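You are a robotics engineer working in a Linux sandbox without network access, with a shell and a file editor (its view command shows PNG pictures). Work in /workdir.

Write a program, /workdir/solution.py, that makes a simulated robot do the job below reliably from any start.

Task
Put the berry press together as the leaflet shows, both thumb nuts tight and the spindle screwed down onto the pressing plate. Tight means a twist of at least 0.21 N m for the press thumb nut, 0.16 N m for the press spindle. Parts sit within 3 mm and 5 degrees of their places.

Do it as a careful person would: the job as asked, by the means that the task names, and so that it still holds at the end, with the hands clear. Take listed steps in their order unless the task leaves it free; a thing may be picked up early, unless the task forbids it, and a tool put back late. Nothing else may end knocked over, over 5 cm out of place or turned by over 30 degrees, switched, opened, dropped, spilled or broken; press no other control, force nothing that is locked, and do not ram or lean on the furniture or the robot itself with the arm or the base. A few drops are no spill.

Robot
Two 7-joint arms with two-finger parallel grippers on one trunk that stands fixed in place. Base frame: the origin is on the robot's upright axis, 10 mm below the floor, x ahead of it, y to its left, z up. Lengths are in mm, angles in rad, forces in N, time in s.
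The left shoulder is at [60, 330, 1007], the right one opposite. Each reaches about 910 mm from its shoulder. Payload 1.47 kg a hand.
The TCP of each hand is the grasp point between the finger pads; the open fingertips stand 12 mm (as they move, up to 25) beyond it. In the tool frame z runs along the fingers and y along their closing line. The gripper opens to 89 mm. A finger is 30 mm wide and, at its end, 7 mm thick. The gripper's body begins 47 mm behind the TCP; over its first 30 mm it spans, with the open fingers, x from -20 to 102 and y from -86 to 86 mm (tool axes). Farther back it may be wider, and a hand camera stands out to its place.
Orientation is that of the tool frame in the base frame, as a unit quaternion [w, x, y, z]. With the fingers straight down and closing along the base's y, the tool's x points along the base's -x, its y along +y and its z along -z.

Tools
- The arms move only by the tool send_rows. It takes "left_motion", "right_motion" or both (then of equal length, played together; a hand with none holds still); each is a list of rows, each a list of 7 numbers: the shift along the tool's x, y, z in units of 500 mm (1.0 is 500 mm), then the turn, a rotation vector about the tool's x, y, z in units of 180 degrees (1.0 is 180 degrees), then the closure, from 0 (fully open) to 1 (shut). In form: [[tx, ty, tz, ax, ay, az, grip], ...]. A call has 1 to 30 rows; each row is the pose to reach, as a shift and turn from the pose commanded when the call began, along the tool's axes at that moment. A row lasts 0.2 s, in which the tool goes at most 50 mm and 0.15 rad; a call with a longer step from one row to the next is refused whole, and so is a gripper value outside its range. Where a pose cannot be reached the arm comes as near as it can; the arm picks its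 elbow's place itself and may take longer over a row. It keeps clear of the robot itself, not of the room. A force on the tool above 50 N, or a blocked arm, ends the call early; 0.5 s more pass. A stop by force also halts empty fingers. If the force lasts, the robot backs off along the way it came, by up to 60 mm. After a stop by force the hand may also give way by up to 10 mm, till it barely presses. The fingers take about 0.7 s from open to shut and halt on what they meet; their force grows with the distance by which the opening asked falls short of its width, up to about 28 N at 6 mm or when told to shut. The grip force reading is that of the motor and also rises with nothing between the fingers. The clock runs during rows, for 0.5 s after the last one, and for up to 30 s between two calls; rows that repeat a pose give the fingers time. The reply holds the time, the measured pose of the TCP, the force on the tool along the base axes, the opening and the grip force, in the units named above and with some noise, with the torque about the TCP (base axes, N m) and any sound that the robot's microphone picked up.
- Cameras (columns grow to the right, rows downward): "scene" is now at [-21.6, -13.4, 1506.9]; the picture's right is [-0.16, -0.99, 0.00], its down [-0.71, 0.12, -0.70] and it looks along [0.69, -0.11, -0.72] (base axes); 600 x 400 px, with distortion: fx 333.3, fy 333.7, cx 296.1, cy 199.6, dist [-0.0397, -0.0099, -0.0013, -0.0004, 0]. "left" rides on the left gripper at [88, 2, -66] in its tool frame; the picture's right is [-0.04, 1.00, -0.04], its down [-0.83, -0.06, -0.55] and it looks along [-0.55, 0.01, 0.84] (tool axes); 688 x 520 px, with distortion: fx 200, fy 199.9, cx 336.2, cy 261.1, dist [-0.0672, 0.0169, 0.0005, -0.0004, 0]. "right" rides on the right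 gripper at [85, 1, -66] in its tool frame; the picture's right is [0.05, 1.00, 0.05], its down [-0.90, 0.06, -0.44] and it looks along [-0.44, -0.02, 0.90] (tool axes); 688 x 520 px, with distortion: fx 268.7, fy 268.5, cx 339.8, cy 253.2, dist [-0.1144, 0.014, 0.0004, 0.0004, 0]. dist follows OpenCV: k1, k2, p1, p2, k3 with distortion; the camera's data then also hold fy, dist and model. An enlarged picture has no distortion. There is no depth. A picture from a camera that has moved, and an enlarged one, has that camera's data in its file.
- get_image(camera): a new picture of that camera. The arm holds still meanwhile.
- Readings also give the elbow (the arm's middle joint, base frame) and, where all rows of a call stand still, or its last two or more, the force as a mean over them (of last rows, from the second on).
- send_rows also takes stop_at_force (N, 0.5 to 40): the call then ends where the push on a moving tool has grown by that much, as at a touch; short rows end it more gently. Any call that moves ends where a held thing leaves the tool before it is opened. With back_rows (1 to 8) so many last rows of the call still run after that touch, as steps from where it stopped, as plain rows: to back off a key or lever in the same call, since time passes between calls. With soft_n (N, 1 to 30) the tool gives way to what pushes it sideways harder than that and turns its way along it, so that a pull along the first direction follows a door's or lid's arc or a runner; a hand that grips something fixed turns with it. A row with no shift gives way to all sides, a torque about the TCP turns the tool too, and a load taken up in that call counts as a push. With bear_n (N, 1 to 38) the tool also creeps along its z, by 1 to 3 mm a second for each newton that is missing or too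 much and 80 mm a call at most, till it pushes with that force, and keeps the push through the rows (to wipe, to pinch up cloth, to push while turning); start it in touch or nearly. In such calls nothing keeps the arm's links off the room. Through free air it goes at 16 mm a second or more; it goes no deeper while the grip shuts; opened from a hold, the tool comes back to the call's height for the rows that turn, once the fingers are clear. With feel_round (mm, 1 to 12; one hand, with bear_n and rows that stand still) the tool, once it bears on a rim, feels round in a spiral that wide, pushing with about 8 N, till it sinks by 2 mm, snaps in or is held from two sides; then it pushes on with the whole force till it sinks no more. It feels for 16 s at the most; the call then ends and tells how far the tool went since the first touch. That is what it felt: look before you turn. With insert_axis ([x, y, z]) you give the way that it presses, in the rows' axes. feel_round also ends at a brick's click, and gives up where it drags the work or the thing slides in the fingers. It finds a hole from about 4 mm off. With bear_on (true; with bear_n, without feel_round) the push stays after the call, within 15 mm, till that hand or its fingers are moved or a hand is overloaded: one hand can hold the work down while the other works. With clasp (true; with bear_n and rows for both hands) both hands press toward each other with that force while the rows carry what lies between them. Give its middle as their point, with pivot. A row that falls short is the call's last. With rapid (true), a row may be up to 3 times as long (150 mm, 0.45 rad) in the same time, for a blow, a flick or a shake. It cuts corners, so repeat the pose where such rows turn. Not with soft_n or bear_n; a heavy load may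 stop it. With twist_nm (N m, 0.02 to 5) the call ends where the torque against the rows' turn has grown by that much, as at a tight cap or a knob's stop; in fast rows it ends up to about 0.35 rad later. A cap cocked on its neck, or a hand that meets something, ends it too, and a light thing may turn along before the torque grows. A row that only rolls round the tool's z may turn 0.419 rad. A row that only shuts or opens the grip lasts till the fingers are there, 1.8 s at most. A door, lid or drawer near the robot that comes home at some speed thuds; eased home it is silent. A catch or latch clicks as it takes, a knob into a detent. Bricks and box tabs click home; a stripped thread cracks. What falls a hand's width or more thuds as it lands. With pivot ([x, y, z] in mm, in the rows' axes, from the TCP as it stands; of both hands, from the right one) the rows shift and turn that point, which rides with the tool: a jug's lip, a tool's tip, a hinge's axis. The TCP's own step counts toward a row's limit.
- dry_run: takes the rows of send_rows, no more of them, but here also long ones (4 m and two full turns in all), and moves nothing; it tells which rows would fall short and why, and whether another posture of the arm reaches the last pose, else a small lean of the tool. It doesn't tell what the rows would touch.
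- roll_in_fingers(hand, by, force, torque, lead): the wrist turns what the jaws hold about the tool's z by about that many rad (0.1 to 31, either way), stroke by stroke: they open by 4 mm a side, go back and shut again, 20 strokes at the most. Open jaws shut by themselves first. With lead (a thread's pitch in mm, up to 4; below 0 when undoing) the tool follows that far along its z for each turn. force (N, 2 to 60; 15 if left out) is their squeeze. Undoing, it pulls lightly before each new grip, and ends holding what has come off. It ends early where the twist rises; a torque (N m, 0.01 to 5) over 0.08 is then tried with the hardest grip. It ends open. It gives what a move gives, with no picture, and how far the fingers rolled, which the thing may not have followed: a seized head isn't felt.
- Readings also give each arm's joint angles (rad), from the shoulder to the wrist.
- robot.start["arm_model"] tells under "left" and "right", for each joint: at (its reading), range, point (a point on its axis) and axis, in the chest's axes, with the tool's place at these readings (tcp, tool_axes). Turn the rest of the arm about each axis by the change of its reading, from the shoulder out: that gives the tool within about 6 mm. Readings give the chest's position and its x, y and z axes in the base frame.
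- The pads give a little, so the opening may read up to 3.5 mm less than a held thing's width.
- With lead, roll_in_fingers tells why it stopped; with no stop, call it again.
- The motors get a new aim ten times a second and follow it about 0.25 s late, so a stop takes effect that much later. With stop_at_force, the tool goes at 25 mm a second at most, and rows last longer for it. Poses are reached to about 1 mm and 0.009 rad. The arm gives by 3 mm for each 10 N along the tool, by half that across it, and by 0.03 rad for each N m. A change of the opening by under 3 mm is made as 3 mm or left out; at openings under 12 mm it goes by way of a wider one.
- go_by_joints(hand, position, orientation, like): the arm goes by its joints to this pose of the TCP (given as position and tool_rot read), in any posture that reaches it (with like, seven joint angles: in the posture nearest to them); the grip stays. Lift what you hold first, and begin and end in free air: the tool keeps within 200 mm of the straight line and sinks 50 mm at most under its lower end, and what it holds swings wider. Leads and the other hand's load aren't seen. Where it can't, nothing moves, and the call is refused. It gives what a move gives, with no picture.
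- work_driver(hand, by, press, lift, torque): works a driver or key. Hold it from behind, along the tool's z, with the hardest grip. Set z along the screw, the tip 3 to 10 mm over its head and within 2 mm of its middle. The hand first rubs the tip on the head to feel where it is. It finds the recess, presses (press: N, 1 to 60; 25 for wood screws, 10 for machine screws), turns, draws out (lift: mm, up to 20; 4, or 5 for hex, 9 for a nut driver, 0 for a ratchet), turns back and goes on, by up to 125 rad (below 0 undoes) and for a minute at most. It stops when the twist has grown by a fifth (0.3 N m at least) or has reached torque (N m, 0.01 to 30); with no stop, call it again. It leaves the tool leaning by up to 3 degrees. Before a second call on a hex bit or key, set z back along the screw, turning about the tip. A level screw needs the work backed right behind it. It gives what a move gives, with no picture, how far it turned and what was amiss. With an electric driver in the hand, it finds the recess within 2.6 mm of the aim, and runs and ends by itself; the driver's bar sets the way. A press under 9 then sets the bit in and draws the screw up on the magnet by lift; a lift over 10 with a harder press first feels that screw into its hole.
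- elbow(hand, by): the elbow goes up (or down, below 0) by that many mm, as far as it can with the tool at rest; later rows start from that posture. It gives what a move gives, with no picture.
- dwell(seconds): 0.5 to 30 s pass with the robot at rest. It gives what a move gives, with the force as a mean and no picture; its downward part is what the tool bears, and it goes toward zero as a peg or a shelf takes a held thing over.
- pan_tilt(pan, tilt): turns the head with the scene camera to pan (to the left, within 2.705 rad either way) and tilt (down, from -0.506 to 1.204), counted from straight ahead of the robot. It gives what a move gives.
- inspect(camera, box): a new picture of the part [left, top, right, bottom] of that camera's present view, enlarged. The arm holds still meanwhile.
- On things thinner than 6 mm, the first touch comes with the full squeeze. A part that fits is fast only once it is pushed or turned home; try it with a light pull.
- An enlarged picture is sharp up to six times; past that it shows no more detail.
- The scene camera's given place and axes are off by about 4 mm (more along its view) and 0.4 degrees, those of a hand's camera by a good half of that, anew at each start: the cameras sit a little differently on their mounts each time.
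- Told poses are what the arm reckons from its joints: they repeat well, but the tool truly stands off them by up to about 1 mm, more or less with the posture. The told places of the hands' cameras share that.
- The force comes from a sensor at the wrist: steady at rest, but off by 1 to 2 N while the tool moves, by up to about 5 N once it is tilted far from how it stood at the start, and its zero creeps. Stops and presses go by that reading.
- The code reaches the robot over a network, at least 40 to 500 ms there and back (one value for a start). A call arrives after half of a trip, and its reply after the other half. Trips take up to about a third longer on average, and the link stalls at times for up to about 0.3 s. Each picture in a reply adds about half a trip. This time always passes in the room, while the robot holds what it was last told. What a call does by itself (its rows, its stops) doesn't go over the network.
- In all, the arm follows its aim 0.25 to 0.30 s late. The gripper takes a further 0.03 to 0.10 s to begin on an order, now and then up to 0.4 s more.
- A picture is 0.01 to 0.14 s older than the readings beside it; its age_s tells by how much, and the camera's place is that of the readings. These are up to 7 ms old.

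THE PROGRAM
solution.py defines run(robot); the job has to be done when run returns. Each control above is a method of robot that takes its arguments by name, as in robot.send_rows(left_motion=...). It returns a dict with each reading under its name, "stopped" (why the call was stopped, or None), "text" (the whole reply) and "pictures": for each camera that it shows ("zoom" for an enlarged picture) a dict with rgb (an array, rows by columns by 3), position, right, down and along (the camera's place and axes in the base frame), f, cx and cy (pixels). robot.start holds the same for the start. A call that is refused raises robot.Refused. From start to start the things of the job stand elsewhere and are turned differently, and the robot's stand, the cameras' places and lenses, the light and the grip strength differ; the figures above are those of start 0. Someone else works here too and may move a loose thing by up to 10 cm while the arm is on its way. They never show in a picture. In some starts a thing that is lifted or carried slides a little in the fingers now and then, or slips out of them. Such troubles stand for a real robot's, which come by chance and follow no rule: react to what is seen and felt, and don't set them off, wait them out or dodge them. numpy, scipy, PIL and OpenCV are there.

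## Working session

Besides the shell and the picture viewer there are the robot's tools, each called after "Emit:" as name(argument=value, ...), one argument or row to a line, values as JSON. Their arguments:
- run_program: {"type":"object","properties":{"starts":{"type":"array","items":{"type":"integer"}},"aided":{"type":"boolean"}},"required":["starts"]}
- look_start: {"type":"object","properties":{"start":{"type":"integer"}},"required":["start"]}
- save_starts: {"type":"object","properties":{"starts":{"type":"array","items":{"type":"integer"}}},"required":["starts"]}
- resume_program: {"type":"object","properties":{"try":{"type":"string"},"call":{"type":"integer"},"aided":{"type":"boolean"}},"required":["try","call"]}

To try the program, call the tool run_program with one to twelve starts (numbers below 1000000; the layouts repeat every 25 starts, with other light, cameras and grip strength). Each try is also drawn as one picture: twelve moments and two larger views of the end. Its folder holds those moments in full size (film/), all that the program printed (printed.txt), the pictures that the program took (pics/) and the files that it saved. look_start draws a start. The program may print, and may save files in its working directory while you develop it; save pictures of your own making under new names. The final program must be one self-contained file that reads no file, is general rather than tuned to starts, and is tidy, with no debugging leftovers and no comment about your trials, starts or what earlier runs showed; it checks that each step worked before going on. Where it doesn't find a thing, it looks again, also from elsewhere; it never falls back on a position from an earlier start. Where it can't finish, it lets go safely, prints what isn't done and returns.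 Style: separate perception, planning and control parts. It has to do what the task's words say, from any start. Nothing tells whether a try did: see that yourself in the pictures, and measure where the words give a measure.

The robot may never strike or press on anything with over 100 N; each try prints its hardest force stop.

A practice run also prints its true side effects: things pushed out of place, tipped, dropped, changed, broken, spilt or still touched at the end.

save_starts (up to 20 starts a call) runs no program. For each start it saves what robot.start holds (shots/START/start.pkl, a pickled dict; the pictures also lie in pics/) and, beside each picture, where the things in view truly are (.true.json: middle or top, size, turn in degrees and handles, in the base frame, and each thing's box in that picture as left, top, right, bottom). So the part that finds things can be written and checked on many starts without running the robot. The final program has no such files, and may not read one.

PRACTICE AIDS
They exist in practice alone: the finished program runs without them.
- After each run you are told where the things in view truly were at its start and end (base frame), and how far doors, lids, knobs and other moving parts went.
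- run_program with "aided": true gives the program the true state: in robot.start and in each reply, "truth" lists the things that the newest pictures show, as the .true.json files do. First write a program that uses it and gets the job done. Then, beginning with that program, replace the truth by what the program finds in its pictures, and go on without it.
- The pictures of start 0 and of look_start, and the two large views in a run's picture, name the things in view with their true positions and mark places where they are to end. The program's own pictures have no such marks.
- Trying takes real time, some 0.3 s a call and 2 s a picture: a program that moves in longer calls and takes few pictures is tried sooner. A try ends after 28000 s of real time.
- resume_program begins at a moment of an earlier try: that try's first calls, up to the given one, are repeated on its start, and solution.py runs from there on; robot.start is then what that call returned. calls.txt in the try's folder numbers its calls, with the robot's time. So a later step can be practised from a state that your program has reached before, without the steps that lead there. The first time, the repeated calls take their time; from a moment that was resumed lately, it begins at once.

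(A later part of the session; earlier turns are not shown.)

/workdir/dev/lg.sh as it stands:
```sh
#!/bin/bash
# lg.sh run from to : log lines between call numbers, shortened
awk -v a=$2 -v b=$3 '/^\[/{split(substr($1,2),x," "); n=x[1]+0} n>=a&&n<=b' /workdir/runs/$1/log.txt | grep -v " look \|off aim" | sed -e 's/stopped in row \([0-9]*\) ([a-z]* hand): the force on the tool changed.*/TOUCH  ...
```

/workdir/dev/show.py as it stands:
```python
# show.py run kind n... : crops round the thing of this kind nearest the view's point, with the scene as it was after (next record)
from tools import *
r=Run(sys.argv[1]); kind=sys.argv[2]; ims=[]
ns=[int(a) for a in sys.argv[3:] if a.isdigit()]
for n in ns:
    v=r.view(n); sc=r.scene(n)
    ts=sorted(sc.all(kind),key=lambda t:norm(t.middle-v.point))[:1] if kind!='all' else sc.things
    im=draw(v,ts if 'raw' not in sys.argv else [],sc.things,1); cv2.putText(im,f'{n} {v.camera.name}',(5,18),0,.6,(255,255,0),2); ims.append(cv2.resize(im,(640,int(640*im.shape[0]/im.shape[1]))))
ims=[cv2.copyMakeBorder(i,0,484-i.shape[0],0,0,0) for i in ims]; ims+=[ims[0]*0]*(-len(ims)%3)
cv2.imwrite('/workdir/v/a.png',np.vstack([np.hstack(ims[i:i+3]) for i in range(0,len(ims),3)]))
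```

```bash
cd /workdir && dev/lg.sh 022_start1 445 567 190
```

```text
[445 816s] refit 0.5s [443, 444, 445]
 beam [618.3 -84.9 902.6] yaw -9.9 tilt 0.3 s 0.932 m 0.63/435 | err [-0.7 0.1 0.6] true yaw 80.0 tilt 0
 pan [605.9 -83.4 841. ] yaw -9.7 tilt 0.1 s 0.932 m 0.47/378 | err [-0.1 -0.4 13. ] true yaw -100.0 tilt 0
[445 816s] plan_move 0.1s nut [632.1 364.4 740.2] yaw 180.0 tilt 1.6 s 0.932 m 0.67/186 | err [ 0.1 -0.6 -0.8] true yaw -107.0 tilt 0 -> left tilt 0 w 27 goal [635.4 10.8 917.1] on pan
[446 824s] s right 20 [478.0, -354.0, 1034.3] F [-0.1, 0.4, 0.6] gap 47.6 
[447 827s] s right 11 [400.8, -500.9, 1076.2] F [0.0, 0.5, 0.4] gap 47.6 
[448 828s] s right 2 [400.8, -501.1, 1076.3] F [-0.1, 0.4, 0.6] gap 88.9 
[449 833s] s left 17 [628.0, 365.8, 804.1] F [0.6, 0.1, -0.2] gap 43.7 
[452 833s] refit 0.0s [450, 451, 452]
 nut [631.6 364.4 741.2] yaw 180.0 tilt 0.8 s 0.932 m 0.60/203 | err [-0.4 -0.6 0.2] true yaw -107.0 tilt 0
[453 836s] s left 2 {8} [631.7, 364.5, 803.9] F [0.4, -0.1, 0.1] gap 43.7 
[454 838s] s left 9 {5} [631.2, 364.9, 761.2] F [0.4, -0.1, 0.1] gap 43.7 
[455 840s] s left 2 [631.2, 364.9, 761.3] F [0.2, 0.2, 0.0] gap 25.5 
[456 841s] s left 4 [631.6, 364.1, 792.2] F [0.3, 0.1, -0.7] gap 25.5 
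[457 846s] s left 20 [632.6, 9.2, 976.8] F [0.3, 0.0, -0.8] gap 25.5 
[458 848s] s left 4 {3} [632.3, 9.7, 959.7] F [0.5, 0.1, -0.6] gap 25.5 
[461 848s] refit 0.5s [459, 460, 461]
 nut [632.7 9.4 940.2] yaw 137.0 tilt 0.4 s 0.932 m 0.54/77 | err [-1.3 1.4 1.2] true yaw -145.0 tilt 1
 pan [605.8 -83.9 841. ] yaw -9.8 tilt 0.1 s 0.932 m 0.44/131 | err [-0.2 -0.9 13. ] true yaw -100.0 tilt 0
[462 852s] s left 3 {8} [635.1, 10.3, 952.7] F [0.4, 0.0, -0.7] gap 25.5 
[463 853s] s left 5 {3} [634.9, 10.1, 949.4] F [0.6, -0.1, 0.1] gap 25.5 TOUCH 3
[464 854s] s left 2 [634.9, 10.4, 959.3] F [0.4, -0.1, -0.9] gap 25.5 
[465 855s] s left 1 {3} [635.1, 10.5, 958.5] F [0.5, -0.1, -0.8] gap 25.5 
[468 855s] refit 0.5s [466, 467, 468]
 nut [635. 10.5 939.3] yaw 136.3 tilt 0.8 s 0.932 m 0.57/75 | err [-2. 0.5 0.3] true yaw -145.0 tilt 1
 pan [605.8 -83.8 841. ] yaw -9.9 tilt 0.1 s 0.932 m 0.41/132 | err [-0.2 -0.8 13. ] true yaw -100.0 tilt 0
[469 859s] s left 3 {8} [635.2, 10.8, 952.5] F [0.2, 0.1, -1.0] gap 25.5 
[470 860s] s left 2 {8} [635.4, 10.3, 951.8] F [0.5, -0.1, -0.7] gap 25.5 
[471 862s] s left 5 {3} [635.6, 10.2, 949.4] F [0.4, -0.2, 0.2] gap 25.5 TOUCH 4
[472 863s] s left 2 [635.4, 10.5, 959.2] F [0.3, 0.1, -0.7] gap 25.5 
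[473 864s] s left 1 {3} [635.4, 10.6, 959.0] F [0.4, 0.1, -0.5] gap 25.5 
[476 864s] refit 0.5s [474, 475, 476]
 nut [635.7 10.4 939. ] yaw 136.3 tilt 0.3 s 0.932 m 0.57/79 | err [-1.3 0.4 0. ] true yaw -145.0 tilt 1
 pan [605.6 -83.9 841. ] yaw -9.9 tilt 0.1 s 0.932 m 0.42/130 | err [-0.4 -0.9 13. ] true yaw -100.0 tilt 0
[477 867s] s left 3 {8} [636.6, 10.3, 953.0] F [0.2, 0.0, -0.7] gap 25.5 
[478 869s] s left 2 {8} [636.3, 10.6, 952.4] F [0.3, -0.1, -0.7] gap 25.5 
[479 870s] s left 5 {3} [636.4, 10.4, 949.5] F [0.3, 0.2, 0.0] gap 25.5 TOUCH 4
[480 872s] s left 2 [636.3, 10.5, 960.4] F [0.4, 0.2, -0.7] gap 25.5 
[481 873s] s left 1 {3} [635.2, 10.7, 959.0] F [0.2, 0.4, -0.8] gap 25.5 
[484 873s] refit 0.5s [482, 483, 484]
 nut [635.1 10.5 939. ] yaw 136.3 tilt 0.3 s 0.932 m 0.55/74 | err [-1.9 1.5 0. ] true yaw -145.0 tilt 1
 pan [605.8 -84. 841. ] yaw -9.9 tilt 0.1 s 0.932 m 0.43/128 | err [-0.2 -1. 13. ] true yaw -100.0 tilt 0
[485 876s] s left 3 {8} [634.0, 9.8, 953.6] F [0.3, 0.0, -0.6] gap 25.5 
[486 877s] s left 2 {8} [634.0, 10.9, 952.6] F [0.3, 0.1, -0.6] gap 25.5 
[487 879s] s left 5 {3} [634.3, 10.7, 949.3] F [0.1, 0.3, 0.2] gap 25.5 TOUCH 4
[488 880s] s left 2 [633.8, 10.6, 960.0] F [0.4, 0.1, -0.5] gap 25.5 
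[489 881s] s left 1 {3} [634.9, 10.4, 959.6] F [0.2, 0.3, -0.5] gap 25.5 
[492 881s] refit 0.5s [490, 491, 492]
 nut [634.9 10.3 939.2] yaw 136.7 tilt 0.4 s 0.932 m 0.59/75 | err [-2.1 0.3 0.2] true yaw -145.0 tilt 1
 pan [605.9 -84.1 841. ] yaw -9.8 tilt 0.1 s 0.932 m 0.44/132 | err [-0.1 -1.1 13. ] true yaw -100.0 tilt 0
[493 885s] s left 3 {8} [635.6, 11.3, 953.5] F [0.2, 0.0, -0.6] gap 25.5 
[494 886s] s left 2 {8} [635.7, 11.1, 953.4] F [0.5, 0.0, -0.4] gap 25.5 
[495 888s] s left 5 {3} [635.8, 11.9, 949.3] F [0.5, 0.1, 0.1] gap 25.5 TOUCH 4
[496 889s] s left 2 [635.8, 11.6, 960.2] F [0.5, 0.0, -0.8] gap 25.5 
[497 890s] s left 1 {3} [635.3, 10.3, 959.8] F [0.4, 0.0, -0.6] gap 25.5 
[500 890s] refit 0.5s [498, 499, 500]
 nut [634.9 10.4 939.1] yaw 136.2 tilt 0.1 s 0.932 m 0.55/74 | err [-2.1 1.4 -0.9] true yaw -145.0 tilt 1
 pan [605.6 -83.6 841. ] yaw -9.9 tilt 0.1 s 0.932 m 0.40/130 | err [-0.4 -0.6 13. ] true yaw -100.0 tilt 0
[501 893s] s left 3 {8} [635.4, 8.6, 953.3] F [0.1, 0.1, -0.5] gap 25.5 
[502 895s] s left 2 {8} [635.9, 9.2, 954.0] F [0.4, 0.0, -0.6] gap 25.5 
[503 896s] s left 5 {3} [635.7, 8.8, 949.3] F [0.2, 0.0, 0.2] gap 25.5 TOUCH 4
[504 898s] s left 2 [636.4, 9.0, 961.0] F [0.3, 0.1, -0.9] gap 25.5 
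[505 902s] s left 19 [631.8, 364.6, 808.9] F [0.3, 0.0, -0.3] gap 25.5 
[506 904s] s left 6 {8} [631.6, 365.2, 786.4] F [0.1, 0.1, -0.6] gap 25.5 
[507 906s] s left 2 {8} [631.7, 365.2, 786.4] F [0.2, -0.1, -0.5] gap 25.5 
[508 909s] s left 10 {3} [632.6, 365.9, 761.2] F [0.4, 0.1, 0.1] gap 25.5 TOUCH 10
[509 910s] s left 2 [632.5, 365.8, 761.2] F [0.4, 0.1, 0.0] gap 43.9 
[510 912s] s left 5 [631.9, 366.1, 802.6] F [0.2, 0.1, -0.6] gap 43.7 
[510 912s] PRINT the nut wouldn't go in; looking again
[511 913s] s left 2 [632.3, 365.9, 803.1] F [0.3, 0.1, -0.1] gap 55.9 
[512 915s] s left 5 [631.8, 366.5, 843.2] F [0.2, 0.2, -0.3] gap 55.6 
[513 918s] s left 10 [522.9, 269.6, 965.1] F [0.1, 0.6, -0.5] gap 55.6 
[515 921s] s left 7 [554.6, 355.3, 998.0] F [0.1, 0.4, -0.5] gap 55.9 
[517 924s] s left 7 [515.5, 439.0, 969.7] F [0.1, 0.5, 0.1] gap 55.9 
[519 928s] s left 14 [398.5, 500.0, 1076.6] F [0.0, 0.7, -0.4] gap 55.9 
[520 930s] s left 2 [398.4, 498.9, 1076.5] F [0.1, 0.6, -0.4] gap 88.9 
[521 930s] fit 0.0s [514, 516, 518, 521]
 spindle [763.4 299.1 753.5] yaw 73.0 tilt 86.1 s 0.932 m 0.43/492 | err [-2.6 0.1 -0.5] true yaw 170.0 tilt 86
[521 930s] fit 0.0s [514, 516, 518, 521]
 nut [625.5 264.2 752.5] yaw 180.0 tilt 2.5 s 0.932 m 0.65/254 | err [-0.5 -0.8 0.5] true yaw -170.0 tilt 0
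[521 930s] search 8.0s nut [514, 516, 518, 521]
 nut [567.7 213. 755.8] yaw -178.5 tilt 88.3 s 0.932 m 0.71/154 | err [-58.3 -52. 3.8] true yaw -170.0 tilt 0
[521 930s] plan_move 0.3s nut [625.3 264.4 751.7] yaw 180.0 tilt 2.1 s 0.932 m 0.73/186 | err [-0.7 -0.6 -0.3] true yaw -170.0 tilt 0 -> left tilt 8 w 27 goal [635.3 10.4 917.1] on pan
[522 943s] s left 14 [621.9, 259.5, 814.3] F [0.4, 0.1, 0.0] gap 43.2 
[525 943s] refit 0.0s [523, 524, 525]
 nut [624.4 263.1 751.1] yaw 180.0 tilt 2.2 s 0.932 m 0.14/169 | err [-58.6 -24.9 -0.9] true yaw -168.0 tilt 0
[525 943s] PRINT the nut isn't where it should be; looking again
[526 947s] s left 2 [621.9, 259.4, 814.3] F [0.4, -0.1, 0.0] gap 55.1 
[527 949s] s left 5 [620.6, 254.9, 853.1] F [0.6, 0.1, -0.1] gap 55.1 
[528 954s] s left 20 [499.4, 188.2, 964.3] F [0.3, 0.2, 0.1] gap 55.1 
[530 957s] s left 7 [546.4, 266.5, 997.1] F [0.2, 0.1, -0.1] gap 55.1 
[532 960s] s left 7 [522.9, 355.2, 969.4] F [0.1, 0.4, -0.1] gap 55.1 
[534 964s] s left 14 [397.7, 499.1, 1075.9] F [0.6, 0.6, -0.1] gap 55.1 
[535 965s] s left 2 [398.0, 498.9, 1075.9] F [0.5, 0.4, -0.3] gap 88.9 
[536 965s] fit 0.0s [529, 531, 533, 536]
 spindle [766.3 299.3 753.4] yaw 73.5 tilt 86.2 s 0.932 m 0.52/514 | err [ 0.3 0.3 -0.6] true yaw 170.0 tilt 86
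[536 965s] fit 0.0s [529, 531, 533, 536]
 nut [567.5 213.5 755.2] yaw -178.3 tilt 88.0 s 0.932 m 0.60/108 | err [-115.5 -74.5 3.2] true yaw -168.0 tilt 0
[536 965s] search 7.8s nut [529, 531, 533, 536]
 nut [682.4 287.3 752.3] yaw 180.0 tilt 0.6 s 0.932 m 0.66/254 | err [-0.6 -0.7 0.3] true yaw -168.0 tilt 0
[536 965s] plan_move 0.2s nut [682.4 287.3 752.3] yaw 180.0 tilt 0.6 s 0.932 m 0.66/254 | err [-0.6 -0.7 0.3] true yaw -168.0 tilt 0 -> left tilt 0 w 27 goal [635.3 10.4 917.1] on pan
[537 979s] s left 19 [680.9, 286.6, 813.8] F [0.7, 0.1, -0.3] gap 43.2 
[540 979s] refit 0.0s [538, 539, 540]
 nut [682.1 287.6 752.6] yaw 180.0 tilt 0.2 s 0.932 m 0.61/201 | err [-0.9 -0.4 0.6] true yaw -168.0 tilt 0
[541 982s] s left 2 {8} [682.1, 287.6, 814.1] F [0.5, 0.0, -0.2] gap 43.2 
[542 983s] s left 2 {8} [682.1, 288.2, 813.5] F [0.5, -0.2, 0.0] gap 43.2 
[543 984s] s left 2 {8} [682.0, 287.1, 813.3] F [0.5, -0.1, -0.2] gap 43.2 
[544 987s] s left 9 {5} [682.2, 287.5, 773.0] F [0.7, 0.3, 0.2] gap 43.2 
[545 989s] s left 2 [682.4, 287.3, 773.5] F [0.6, 0.2, 0.0] gap 27.3 
[546 990s] s left 4 [682.2, 287.4, 803.8] F [0.4, -0.1, -0.8] gap 27.3 
[547 995s] s left 17 [632.4, 9.0, 976.1] F [0.3, 0.2, -0.7] gap 27.3 
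[548 996s] s left 4 {3} [633.3, 8.8, 959.3] F [0.4, -0.2, -0.5] gap 27.3 
[551 996s] refit 0.5s [549, 550, 551]
 nut [633.2 8.9 938.8] yaw 147.5 tilt 0.3 s 0.932 m 0.57/79 | err [-0.8 0.9 0.8] true yaw 160.0 tilt 0
 pan [605.7 -84. 841. ] yaw -10.0 tilt 0.1 s 0.932 m 0.44/125 | err [-0.3 -1. 13. ] true yaw -100.0 tilt 0
[552 1000s] s left 3 {8} [635.8, 10.5, 953.2] F [0.3, 0.1, -0.4] gap 27.3 
[553 1002s] s left 5 {3} [635.1, 10.6, 942.6] F [0.5, 0.3, 0.2] gap 26.0 TOUCH 5
[554 1003s] s left 2 [635.1, 10.6, 942.6] F [0.5, 0.0, 0.1] gap 43.2 
[555 1005s] s left 5 [635.6, 9.8, 984.6] F [0.6, -0.1, -0.1] gap 43.2 
[558 1005s] refit 0.5s [556, 557, 558]
 nut [634.7 10.8 922. ] yaw 147.5 tilt 0.5 s 0.932 m 0.59/204 | err [-0.3 -0.2 1. ] true yaw 171.0 tilt 0
 pan [605.1 -83.5 841. ] yaw -10.0 tilt 0.1 s 0.932 m 0.38/130 | err [-0.9 -0.5 13. ] true yaw -100.0 tilt 0
[559 1008s] s left 1 [634.8, 10.6, 975.2] F [0.2, 0.0, 0.0] gap 43.2 
[560 1010s] s left 6 {4} [635.5, 10.7, 945.9] F [0.5, 0.0, 0.0] gap 43.2 
[561 1072s] roll_in_fingers left 0 {'by': 25, 'lead': 1.25, 'torque': 0.28} [634.8, 10.4, 944.3] F [0.5, 0.2, 0.2] gap 39.3 18.675 
[562 1146s] roll_in_fingers left 0 {'by': 25, 'lead': 1.25, 'torque': 0.28} [635.3, 10.6, 943.1] F [0.4, 0.0, 0.3] gap 39.3 13.718 the twist at the wrist rose to the torque asked for 
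[563 1148s] s left 2 [635.3, 10.6, 943.1] F [0.3, 0.1, 0.2] gap 43.2 
[564 1150s] s left 5 [635.5, 10.4, 985.0] F [0.4, 0.2, -0.2] gap 43.2 
[567 1150s] refit 0.5s [565, 566, 567]
 nut [634.7 11. 915.9] yaw 147.5 tilt 0.6 s 0.932 m 0.57/201 | err [-0.3 0. 0.9] true yaw 111.0 tilt 0
 beam [618.5 -83.6 902.6] yaw -9.9 tilt 0.3 s 0.932 m 0.52/300 | err [-0.5 0.4 0.6] true yaw 80.0 tilt 0
[567 1150s] plan_move 0.9s nut [567.7 213. 755.8] yaw -178.5 tilt 88.3 s 0.932 m 0.71/154 | err [ -66.3 -153. 14.8] true yaw -102.0 tilt 0 NONE
[567 1150s] plan_move 0.9s nut [567.7 213. 755.8] yaw -178.5 tilt 88.3 s 0.932 m 0.71/154 | err [ -66.3 -153. 14.8] true yaw -102.0 tilt 0 NONE
[567 1150s] plan_move 0.9s nut [567.7 213. 755.8] yaw -178.5 tilt 88.3 s 0.932 m 0.71/154 | err [ -66.3 -153. 14.8] true yaw -102.0 tilt 0 NONE
[567 1150s] PRINT Stopping: no hand can bring the nut to its place
```

```bash
cd /workdir/dev && python3 show.py 022_start1 nut 466 467 468 549 550 551 && cp ../v/a.png ../v/b.png && python3 show.py 022_start1 stave 283 284 285 292 293 294
```

```text
(no output)
```

View /workdir/v/b.png

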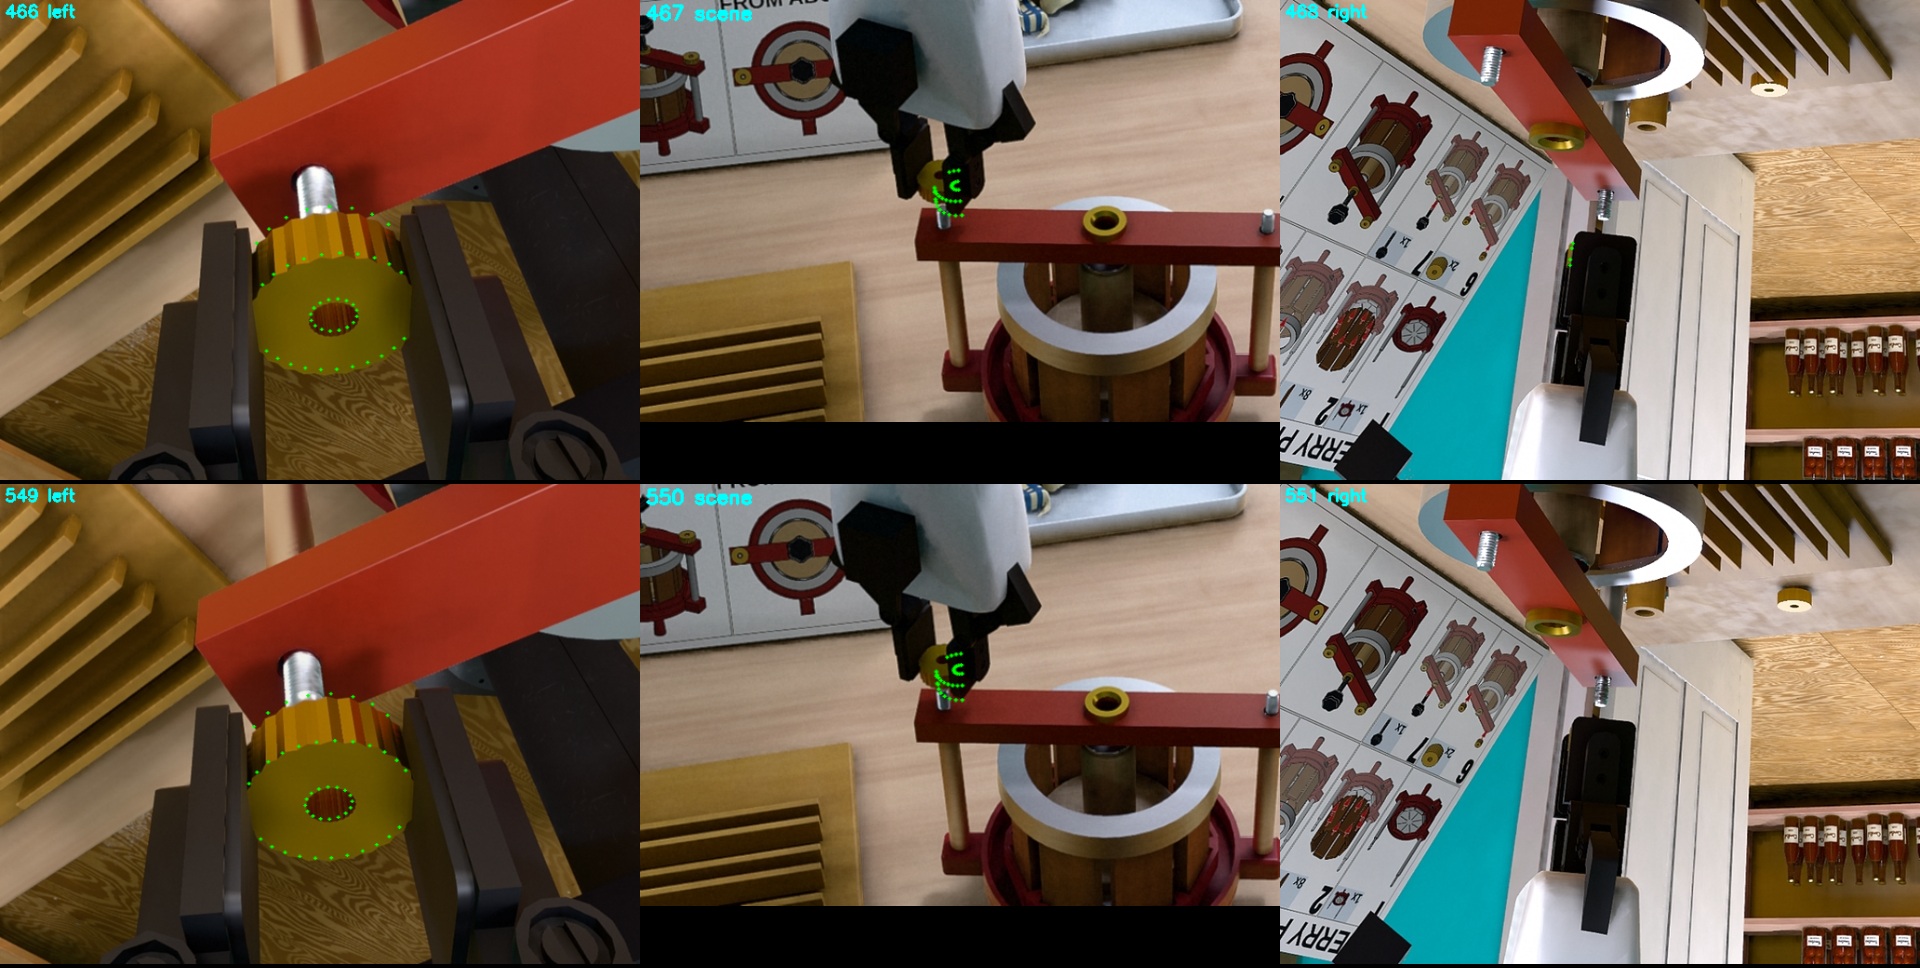

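View /workdir/v/a.png

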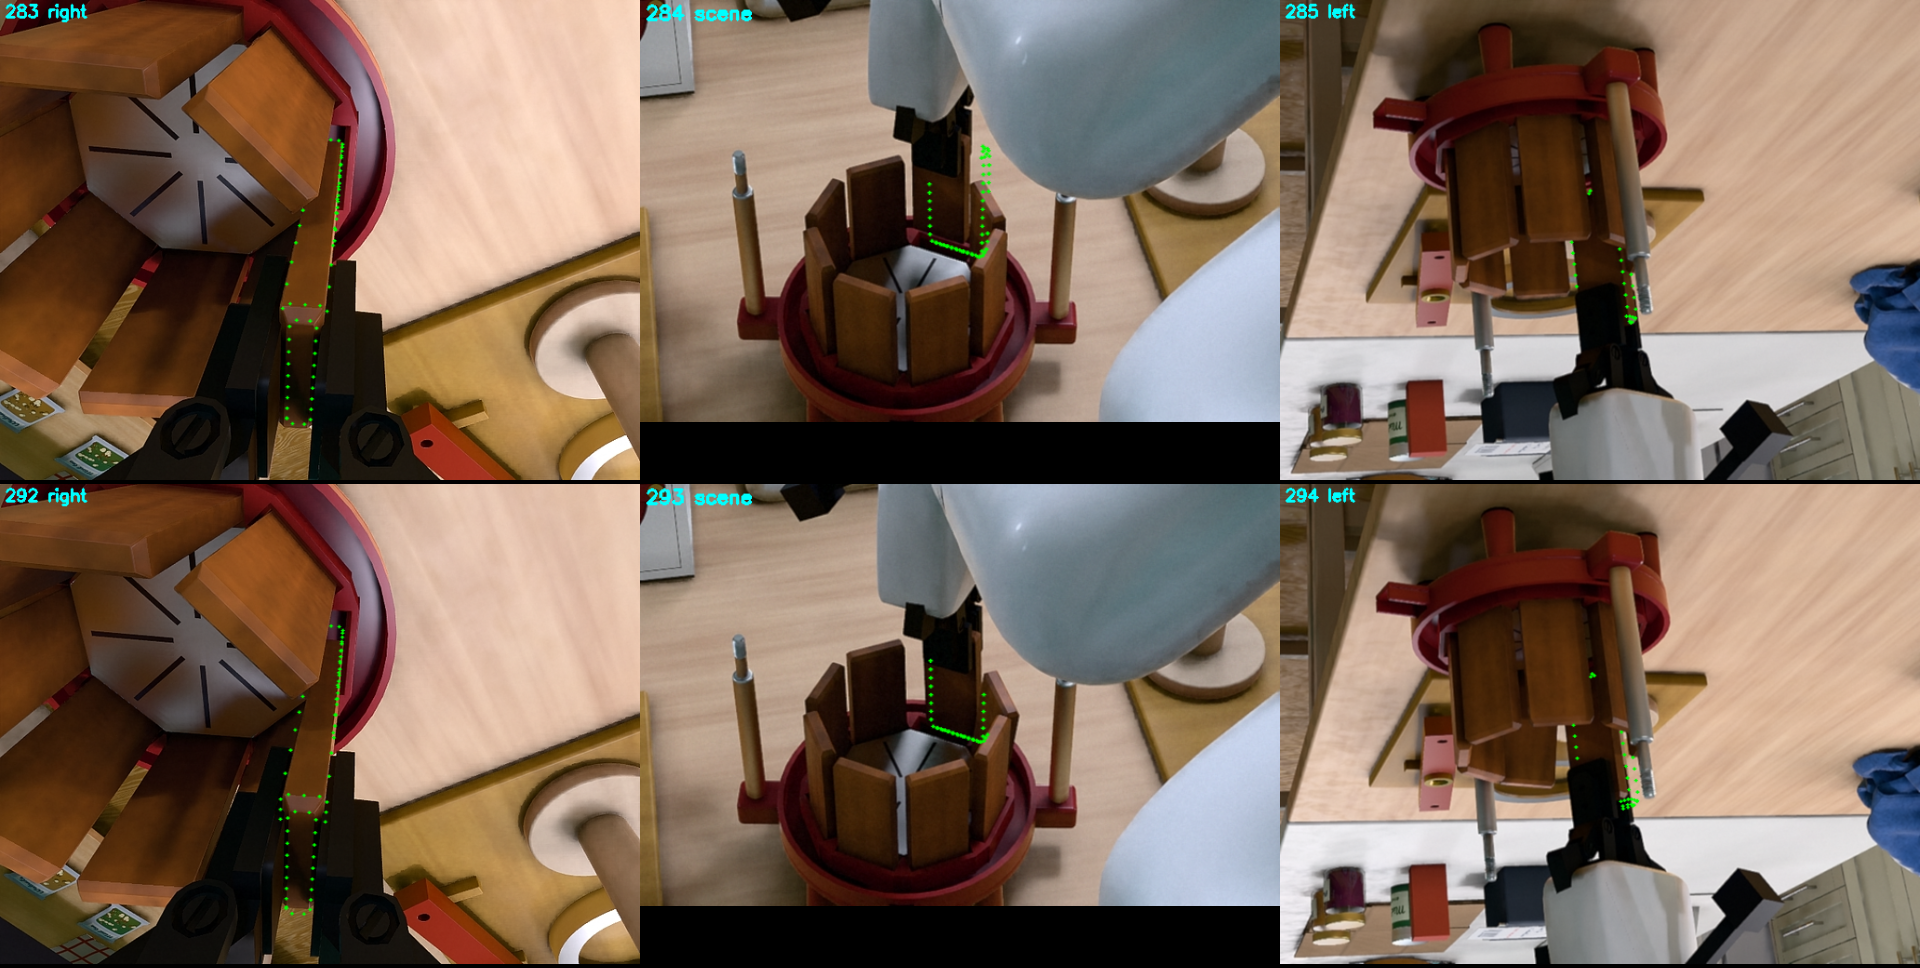

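```bash
cd /workdir && for s in 0 1 2 4 6 7 8 9; do echo start $s; grep -B3 "cam scene" runs/022_start$s/log.txt | grep "cam\|pan" | grep -v look | cut -c1-150;  grep -A2 "cam scene" runs/022_start$s/log.txt | tail -2; done
```

```text
start 0
        pan [ 842.7 -128.8  864.1] yaw -12.9 tilt 0.0 s 0.999 m 0.85/991 | err [ 0.7 -0.8 14.1] true yaw -103.0 tilt 0
        pan [ 842.3 -128.1  864.4] yaw -12.9 tilt 0.1 s 0.997 m 0.81/1329 | err [ 0.3 -0.1 14.4] true yaw -103.0 tilt 0
        cam scene [ 0.6 -0.8 -0.5] [1.8 2.4 0.5]
        pan [600.9 -93.8 864.5] yaw -9.0 tilt 0.1 s 0.994 m 0.83/2270 | err [-0.1 -0.8 14.5] true yaw -99.0 tilt 0
        cam scene [ 0.2 -1.4  2.9] [2.7 2.6 3. ]
        cam right [0.  0.3 0.8] [-0.5 -0.8  2.4]
        cam left [ 0.8  2.8 -2.2] [-0.3  1.5  0.5]
start 1
        pan [ 881.  -121.1  840.8] yaw 0.7 tilt 0.1 s 0.929 m 0.86/984 | err [ 1.   0.9 12.8] true yaw -89.0 tilt 0
        pan [ 881.  -121.7  840.7] yaw 0.8 tilt 0.1 s 0.931 m 0.74/1322 | err [ 1.   0.3 12.7] true yaw -89.0 tilt 0
        cam scene [ 0.  -1.   1.1] [-0.5  0.2 -0. ]
        pan [605.4 -83.1 840.3] yaw -9.7 tilt 0.1 s 0.932 m 0.77/2283 | err [-0.6 -0.1 12.3] true yaw -100.0 tilt 0
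        cam scene [-0.6  0.9  1.3] [-0.7 -0.5 -0.4]
        cam right [ 0.1  2.1 -0.3] [ 0.6  1.3 -1.1]
        cam left [-0.8 -1.1 -0.7] [ 4.5 -0.5  0. ]
start 2
        pan [774.4 -62.5 858.2] yaw 12.4 tilt 0.0 s 0.961 m 0.87/1007 | err [-1.6 -1.5 15.2] true yaw -78.0 tilt 0
        pan [774.2 -61.8 858.2] yaw 12.4 tilt 0.0 s 0.961 m 0.84/1346 | err [-1.8 -0.8 15.2] true yaw -78.0 tilt 0
        cam scene [-0.3  1.4 -0.1] [-5.5  0.5  2. ]
        pan [592.9 -70.8 856.4] yaw 4.7 tilt 0.0 s 0.962 m 0.87/2284 | err [ 0.9  0.2 13.4] true yaw -85.0 tilt 0
        cam scene [0.3 2.9 0.6] [-4.3 -1.   2.4]
        cam right [-0.9 -1.6  1.2] [ 1.7  0.7 -2. ]
        cam left [ 1.1  2.3 -1.6] [-0.6 -0.9  3.1]
start 4
        pan [763.9 -95.1 840.1] yaw 9.7 tilt 0.0 s 0.979 m 0.87/1002 | err [ 4.9 -0.1 12.1] true yaw -80.0 tilt 0
        pan [763.3 -94.  839.9] yaw 9.7 tilt 0.0 s 0.981 m 0.72/1338 | err [ 4.3  1.  11.9] true yaw -80.0 tilt 0
        cam scene [ 0.1 -0.2  1. ] [-0.8 -0.4 -0.4]
        pan [570.7 -67.6 842.8] yaw -8.1 tilt 0.0 s 0.965 m 0.75/2269 | err [ 0.7  0.4 14.8] true yaw -98.0 tilt 0
        cam scene [-0.1  0.7 -3.5] [ 1.2  0.7 -1.1]
        cam right [-0.9  1.9  2.3] [-0.8 -0.9  0.7]
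        cam left [ 0.7  1.5 -2.1] [-1.   0.1  0.8]
start 6
        pan [ 822.3 -137.   845.7] yaw 0.8 tilt 0.1 s 0.923 m 0.75/1010 | err [ 0.3  1.  12.7] true yaw -89.0 tilt 0
        pan [ 822.8 -138.9  845.6] yaw 0.9 tilt 0.2 s 0.923 m 0.77/1347 | err [ 0.8 -0.9 12.6] true yaw -89.0 tilt 0
        cam scene [ 0.2 -1.9 -0.3] [1.9 0.5 2.1]
        pan [602.3 -93.1 845.7] yaw -13.7 tilt 0.1 s 0.920 m 0.79/2293 | err [ 0.3 -0.1 12.7] true yaw -103.0 tilt 0
        cam scene [-0.8 -2.9  1. ] [0.7 1.4 1. ]
        cam right [0.3 0.5 1. ] [ 2.7  3.9 -3. ]
        cam left [ 0.3  2.4 -1.5] [2.8 0.6 2.1]
start 7
        pan [ 847.4 -183.   839.1] yaw -5.0 tilt 0.1 s 0.961 m 0.77/1008 | err [ 4.4  2.  10.1] true yaw -95.0 tilt 0
        pan [ 846.8 -183.9  839.7] yaw -5.0 tilt 0.0 s 0.957 m 0.72/1346 | err [ 3.8  1.1 10.7] true yaw -95.0 tilt 0
        cam scene [-0.9 -0.7 -1.6] [-0.1 -3.4  1.9]
        pan [ 596.9 -122.   842.3] yaw -15.4 tilt 0.0 s 0.937 m 0.82/2287 | err [-0.1  0.  13.3] true yaw -105.0 tilt 0
        cam scene [-3.4  2.6 -7.3] [ 2.1 -2.   0. ]
        cam right [1.8 1.3 4.6] [-2.1  0.4  0.2]
        cam left [-1.1  2.8 -2.2] [ 0.7  0.9 -0.2]
start 8
        pan [ 790.  -231.4  865.8] yaw 3.5 tilt 0.0 s 0.964 m 0.86/1006 | err [-3.   0.6 17.8] true yaw -87.0 tilt 0
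        pan [ 790.3 -231.9  865.4] yaw 3.5 tilt 0.0 s 0.970 m 0.85/1344 | err [-2.7  0.1 17.4] true yaw -87.0 tilt 0
        cam scene [-0.8 -0.7  2.9] [ 1.3 -2.3 -0.5]
        pan [ 573.3 -188.4  861.1] yaw -12.2 tilt 0.0 s 0.980 m 0.84/2270 | err [ 0.3 -0.4 13.1] true yaw -102.0 tilt 0
        cam scene [-1.   1.2  0.1] [ 1.  -2.6  0.5]
        cam right [ 1.7 -1.9 -0.7] [2.2 0.3 0.8]
        cam left [-1.5 -0.3  2.2] [ 2.  -0.7  0.4]
start 9
        pan [814.8 -91.4 851.6] yaw 1.8 tilt 0.0 s 0.931 m 0.79/1005 | err [-0.2 -1.4 14.6] true yaw -88.0 tilt 0
        pan [814.6 -90.9 851.4] yaw 1.8 tilt 0.1 s 0.933 m 0.78/1343 | err [-0.4 -0.9 14.4] true yaw -88.0 tilt 0
        cam scene [-0.1  0.8  1.4] [-3.9 -1.3  2.2]
        pan [601.7 -85.  851.1] yaw -2.7 tilt 0.0 s 0.935 m 0.83/2277 | err [ 0.7  0.  14.1] true yaw -93.0 tilt 0
        cam scene [0.1 0.8 2.7] [-2.1 -2.5  6.1]
        cam right [-0.1 -0.2 -0.8] [2.7 0.1 1.4]
        cam left [ 1.6  0.7 -0.5] [-0.1  2.7 -0.7]
```

```bash
cd /workdir && grep " look " runs/022_start1/log.txt | head -32 | cut -c1-130
```

```text
[3 7s]    look scene [ 791.5 -116.4  790. ] 230 survey>find_pan
[5 15s]    look right [ 886.7 -111.7  849.3] 135 survey>find_pan>look_round
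[7 18s]    look right [ 886.7 -111.7  849.3] 135 survey>find_pan>look_round
[9 20s]    look right [ 886.7 -111.7  849.3] 135 survey>find_pan>look_round
[12 32s]    look scene [743.9 198.5 752.4] 230 survey>find_surroundings
[13 32s]    look scene [ 743.9 -441.5  752.4] 230 survey>find_surroundings
[14 32s]    look scene [972.8 208.9 884.3] 280 survey>find_surroundings
[17 48s]    look left [672.8 208.9 752.4] 175 survey>find_surroundings>find>look_round
[19 51s]    look left [672.8 208.9 752.4] 175 survey>find_surroundings>find>look_round
[21 54s]    look left [672.8 208.9 752.4] 175 survey>find_surroundings>find>look_round
[23 60s]    look scene [514.4 -81.4 732.4] 150 survey>find_surroundings
[25 64s]    look right [ 732.8 -405.   752.4] 175 survey>find>look_round
[27 67s]    look right [ 732.8 -405.   752.4] 175 survey>find>look_round
[29 70s]    look right [ 732.8 -405.   752.4] 175 survey>find>look_round
[45 122s]    look right [598.2 -81.  840.7] 160 survey>bring_pan_near>find_pan_again>look_round
[47 125s]    look right [598.2 -81.  840.7] 160 survey>bring_pan_near>find_pan_again>look_round
[49 128s]    look right [598.2 -81.  840.7] 160 survey>bring_pan_near>find_pan_again>look_round
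[51 132s]    look right [606.7 -82.4 840.6] 125 survey>calibrate>look_round
[53 135s]    look right [606.7 -82.4 840.6] 125 survey>calibrate>look_round
[55 138s]    look right [606.7 -82.4 840.6] 125 survey>calibrate>look_round
[61 154s]    look left [606.7 -82.4 840.6] 125 survey>calibrate>look_round
[63 157s]    look left [606.7 -82.4 840.6] 125 survey>calibrate>look_round
[65 161s]    look left [606.7 -82.4 840.6] 125 survey>calibrate>look_round
[68 168s]    look scene [606.7 -82.4 840.6] 125 survey>calibrate
[71 176s]    look left [639.4 177.7 752. ] 175 survey>find>look_round
[73 179s]    look left [639.4 177.7 752. ] 175 survey>find>look_round
[75 182s]    look left [639.4 177.7 752. ] 175 survey>find>look_round
[77 188s]    look left [648.8 336.9 752. ] 175 survey>find>look_round
[79 190s]    look left [648.8 336.9 752. ] 175 survey>find>look_round
[81 193s]    look left [648.8 336.9 752. ] 175 survey>find>look_round
[89 229s]    look left [612.8 128.3 779.7] 63.225933528685054 do_step>carry>take>measure>watch
[90 229s]    look scene [612.8 128.3 779.7] 63.225933528685054 do_step>carry>take>measure>watch
```

```bash
cd /workdir && grep -n "PRINT" runs/022_start[0248]/log.txt | cut -c1-150; n=$(grep "PRINT" runs/022_start4/log.txt | head -1 | sed 's/^\[\([0-9]*\).*/\1/'); dev/lg.sh 022_start4 $((n-22)) $((n+3)) 170
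```

```text
runs/022_start0/log.txt:687:[448 1039s] PRINT the fingers met something on their way to the spindle; looking again
runs/022_start0/log.txt:808:[509 1296s] PRINT The press is together, with the nuts and the spindle tight.
runs/022_start0/log.txt:811:[510 1296s] PRINT real 1604s cpu 77s
runs/022_start2/log.txt:704:[447 1110s] PRINT the fingers met something on their way to the spindle; looking again
runs/022_start2/log.txt:830:[505 1351s] PRINT The press is together, with the nuts and the spindle tight.
runs/022_start2/log.txt:833:[506 1351s] PRINT real 1759s cpu 68s
runs/022_start4/log.txt:621:[392 927s] PRINT the fingers met something on their way to the nut; looking again
runs/022_start4/log.txt:661:[417 994s] PRINT the fingers met something on their way to the nut; looking again
runs/022_start4/log.txt:689:[436 1037s] PRINT the fingers met something on their way to the nut; looking again
runs/022_start4/log.txt:871:[539 1502s] PRINT Not done: 1 x stave not in place
runs/022_start4/log.txt:874:[540 1502s] PRINT real 1868s cpu 90s
runs/022_start8/log.txt:754:[496 1006s] PRINT the fingers met something on their way to the spindle; looking again
runs/022_start8/log.txt:872:[553 1219s] PRINT The press is together, with the nuts and the spindle tight.
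runs/022_start8/log.txt:875:[554 1219s] PRINT real 1604s cpu 81s
[370 722s] s left 3 [399.2, 499.6, 1078.0] F [0.9, -0.2, -0.4] gap 44.4 
[371 723s] s left 2 [399.5, 499.7, 1078.0] F [0.4, -0.2, -0.1] gap 88.8 
[372 728s] s right 20 [553.7, -200.0, 990.1] F [-0.7, 0.0, -0.5] gap 44.4 
[373 730s] s right 2 [569.5, -170.4, 980.7] F [0.1, -0.5, 0.0] gap 44.4 
[374 731s] s right 2 {8} [569.1, -169.6, 980.5] F [-0.5, -0.5, -0.3] gap 44.4 
[375 734s] s right 7 {4} [570.2, -169.9, 950.8] F [-0.2, -0.5, -0.3] gap 44.4 
[376 795s] roll_in_fingers right 0 {'by': 25, 'lead': 1.25, 'torque': 0.28} [568.8, -170.6, 947.1] F [-0.4, -0.2, 0.0] gap 43.9 18.5 
[377 855s] roll_in_fingers right 0 {'by': 25, 'lead': 1.25, 'torque': 0.28} [567.6, -170.8, 944.7] F [-0.5, -0.3, -0.2] gap 43.9 15.708 
[378 900s] roll_in_fingers right 0 {'by': 25, 'lead': 1.25, 'torque': 0.28} [567.5, -170.4, 943.5] F [-0.3, -0.6, -0.2] gap 43.2 7.732 the twist at the wrist rose to the 
[379 902s] s right 2 [567.5, -170.4, 943.5] F [-0.2, -0.7, -0.1] gap 43.2 
[380 904s] s right 5 [566.7, -170.0, 985.7] F [-0.1, -0.5, -0.2] gap 43.2 
[383 904s] refit 0.4s [381, 382, 383]
 nut [ 569. -170.5 919. ] yaw 71.9 tilt 0.2 s 0.965 m 0.51/191 | err [ 1. -0.5 0. ] true yaw 102.0 tilt 0
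 beam [584.3 -70. 906.1] yaw 171.9 tilt 0.4 s 0.965 m 0.60/281 | err [ 1.3 -0. 0.1] true yaw -98.0 tilt 0
[383 904s] plan_move 0.3s nut [605.1 264.9 748. ] yaw -180.0 tilt 2.1 s 0.965 m 0.74/190 | err [ 1.1 -0.1 -1. ] true yaw -25.0 tilt 0 -> left tilt 0 w 28 goal [598. 30.6 
[384 911s] s right 18 [399.5, -499.5, 1077.5] F [-0.2, -0.7, -0.5] gap 43.2 
[385 913s] s right 2 [399.2, -499.7, 1077.6] F [-0.3, -0.6, -0.2] gap 88.3 
[386 918s] s left 20 [531.4, 350.4, 905.5] F [-0.1, -0.2, 0.0] gap 44.9 
[387 921s] s left 11 [604.6, 267.6, 810.9] F [0.5, -0.9, -0.3] gap 44.9 
[390 921s] refit 0.0s [388, 389, 390]
 nut [604.1 265.2 749.4] yaw -180.0 tilt 0.7 s 0.965 m 0.59/143 | err [0.1 0.2 0.4] true yaw -25.0 tilt 0
[391 924s] s left 2 {8} [602.9, 265.7, 810.7] F [-0.1, -0.4, -0.3] gap 44.9 
[392 927s] s left 9 {5} [603.8, 266.0, 785.5] F [-0.4, -0.3, 0.4] gap 44.9 TOUCH 8
[392 927s] PRINT the fingers met something on their way to the nut; looking again
[393 928s] s left 2 [603.9, 265.9, 784.7] F [0.1, -0.5, -0.4] gap 56.9 
[394 930s] s left 4 [602.6, 265.6, 824.8] F [0.2, -0.2, -0.7] gap 56.9 
[395 934s] s left 13 [484.8, 192.3, 969.1] F [0.3, -0.5, -1.2] gap 56.9 
```

```bash
cd /workdir && dev/lg.sh 022_start4 403 452 190 | grep -v "^\[[0-9]* [0-9]*s\] s left [0-9]* \[" ; cd dev; python3 show.py 022_start4 all 388 389 390 
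```

```text
[403 946s] fit 0.0s [396, 398, 400, 403]
 spindle [533.2 383.5 744.9] yaw -56.7 tilt 75.8 s 0.965 m 0.59/598 | err [ 0.2 0.5 -1.1] true yaw -156.0 tilt 76
[403 946s] search 8.7s nut [396, 398, 400, 403]
 nut [604.7 264.9 748.8] yaw -180.0 tilt 1.1 s 0.965 m 0.61/250 | err [ 0.7 -0.1 -0.2] true yaw -25.0 tilt 0
[403 946s] plan_move 0.4s nut [604.7 264.9 748.8] yaw -180.0 tilt 1.1 s 0.965 m 0.61/250 | err [ 0.7 -0.1 -0.2] true yaw -25.0 tilt 0 -> left tilt -8 w 28 goal [598. 30.6 921. ] on pan
[410 982s] go_by_joints left 0 {'position': [400.0, 500.0, 1130.0], 'orientation': [0.19520750435125922, 0.5731381229075235, 0.7829345365351459, -0.14289938353782228], 'like': [-0.4636476090
[411 985s] go_by_joints left 0 {'position': [605.0600314344512, 259.4386517964597, 1130.0], 'orientation': [0.04043906164310633, -0.7057262392115883, 0.7059083643399248, 0.04481672384975242]
[415 988s] refit 0.0s [413, 414, 415]
 nut [603.9 264.3 749.2] yaw -180.0 tilt 0.2 s 0.965 m 0.62/138 | err [-0.1 -0.7 0.2] true yaw -25.0 tilt 0
[416 992s] s left 2 {8} [604.2, 257.7, 811.3] F [-0.2, -0.7, -0.8] gap 44.9 
[417 994s] s left 9 {5} [604.3, 260.6, 787.3] F [-1.0, -0.5, 1.1] gap 44.9 TOUCH 8
[417 994s] PRINT the fingers met something on their way to the nut; looking again
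[428 1012s] fit 0.0s [421, 423, 425, 428]
 spindle [533.2 383.9 744.6] yaw -57.2 tilt 75.8 s 0.965 m 0.60/595 | err [ 0.2 0.9 -1.4] true yaw -156.0 tilt 76
[428 1012s] search 8.7s nut [421, 423, 425, 428]
 nut [604.8 265.1 748.6] yaw 180.0 tilt 0.8 s 0.965 m 0.61/249 | err [ 0.8 0.1 -0.4] true yaw -25.0 tilt 0
[428 1012s] plan_move 0.3s nut [604.8 265.1 748.6] yaw 180.0 tilt 0.8 s 0.965 m 0.61/249 | err [ 0.8 0.1 -0.4] true yaw -25.0 tilt 0 -> left tilt 0 w 28 goal [598. 30.6 921. ] on pan
[433 1031s] refit 0.0s [431, 432, 433]
 nut [603.9 264.7 749.2] yaw 180.0 tilt 0.4 s 0.965 m 0.62/142 | err [-0.1 -0.3 0.2] true yaw -25.0 tilt 0
[434 1034s] s left 2 {8} [603.3, 264.5, 810.9] F [-0.2, -0.4, -0.7] gap 44.9 
[435 1035s] s left 2 {8} [604.8, 264.6, 810.1] F [0.1, -0.7, -0.5] gap 44.9 
[436 1037s] s left 9 {5} [604.4, 263.9, 785.8] F [-1.1, -0.4, 1.4] gap 44.9 TOUCH 8
[436 1037s] PRINT the fingers met something on their way to the nut; looking again
[447 1056s] fit 0.0s [440, 442, 444, 447]
 spindle [533.2 383.9 744.1] yaw -56.8 tilt 75.8 s 0.965 m 0.59/597 | err [ 0.2 0.9 -1.9] true yaw -156.0 tilt 76
[447 1056s] search 7.8s nut [440, 442, 444, 447]
 nut [604.9 265. 748.2] yaw -180.0 tilt 1.4 s 0.965 m 0.61/250 | err [ 0.9 -0. -0.8] true yaw -25.0 tilt 0
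[447 1056s] plan_move 0.3s nut [604.9 265. 748.2] yaw -180.0 tilt 1.4 s 0.965 m 0.61/250 | err [ 0.9 -0. -0.8] true yaw -25.0 tilt 0 -> left tilt 8 w 28 goal [598. 30.6 921. ] on pan
[451 1069s] refit 0.0s [449, 450, 451]
 nut [603.9 266. 749.2] yaw -180.0 tilt 1.0 s 0.965 m 0.64/143 | err [-0.1 1. 0.2] true yaw -25.0 tilt 0
[452 1072s] s left 2 {8} [603.7, 259.7, 810.2] F [0.0, -0.6, -0.7] gap 44.9 
```

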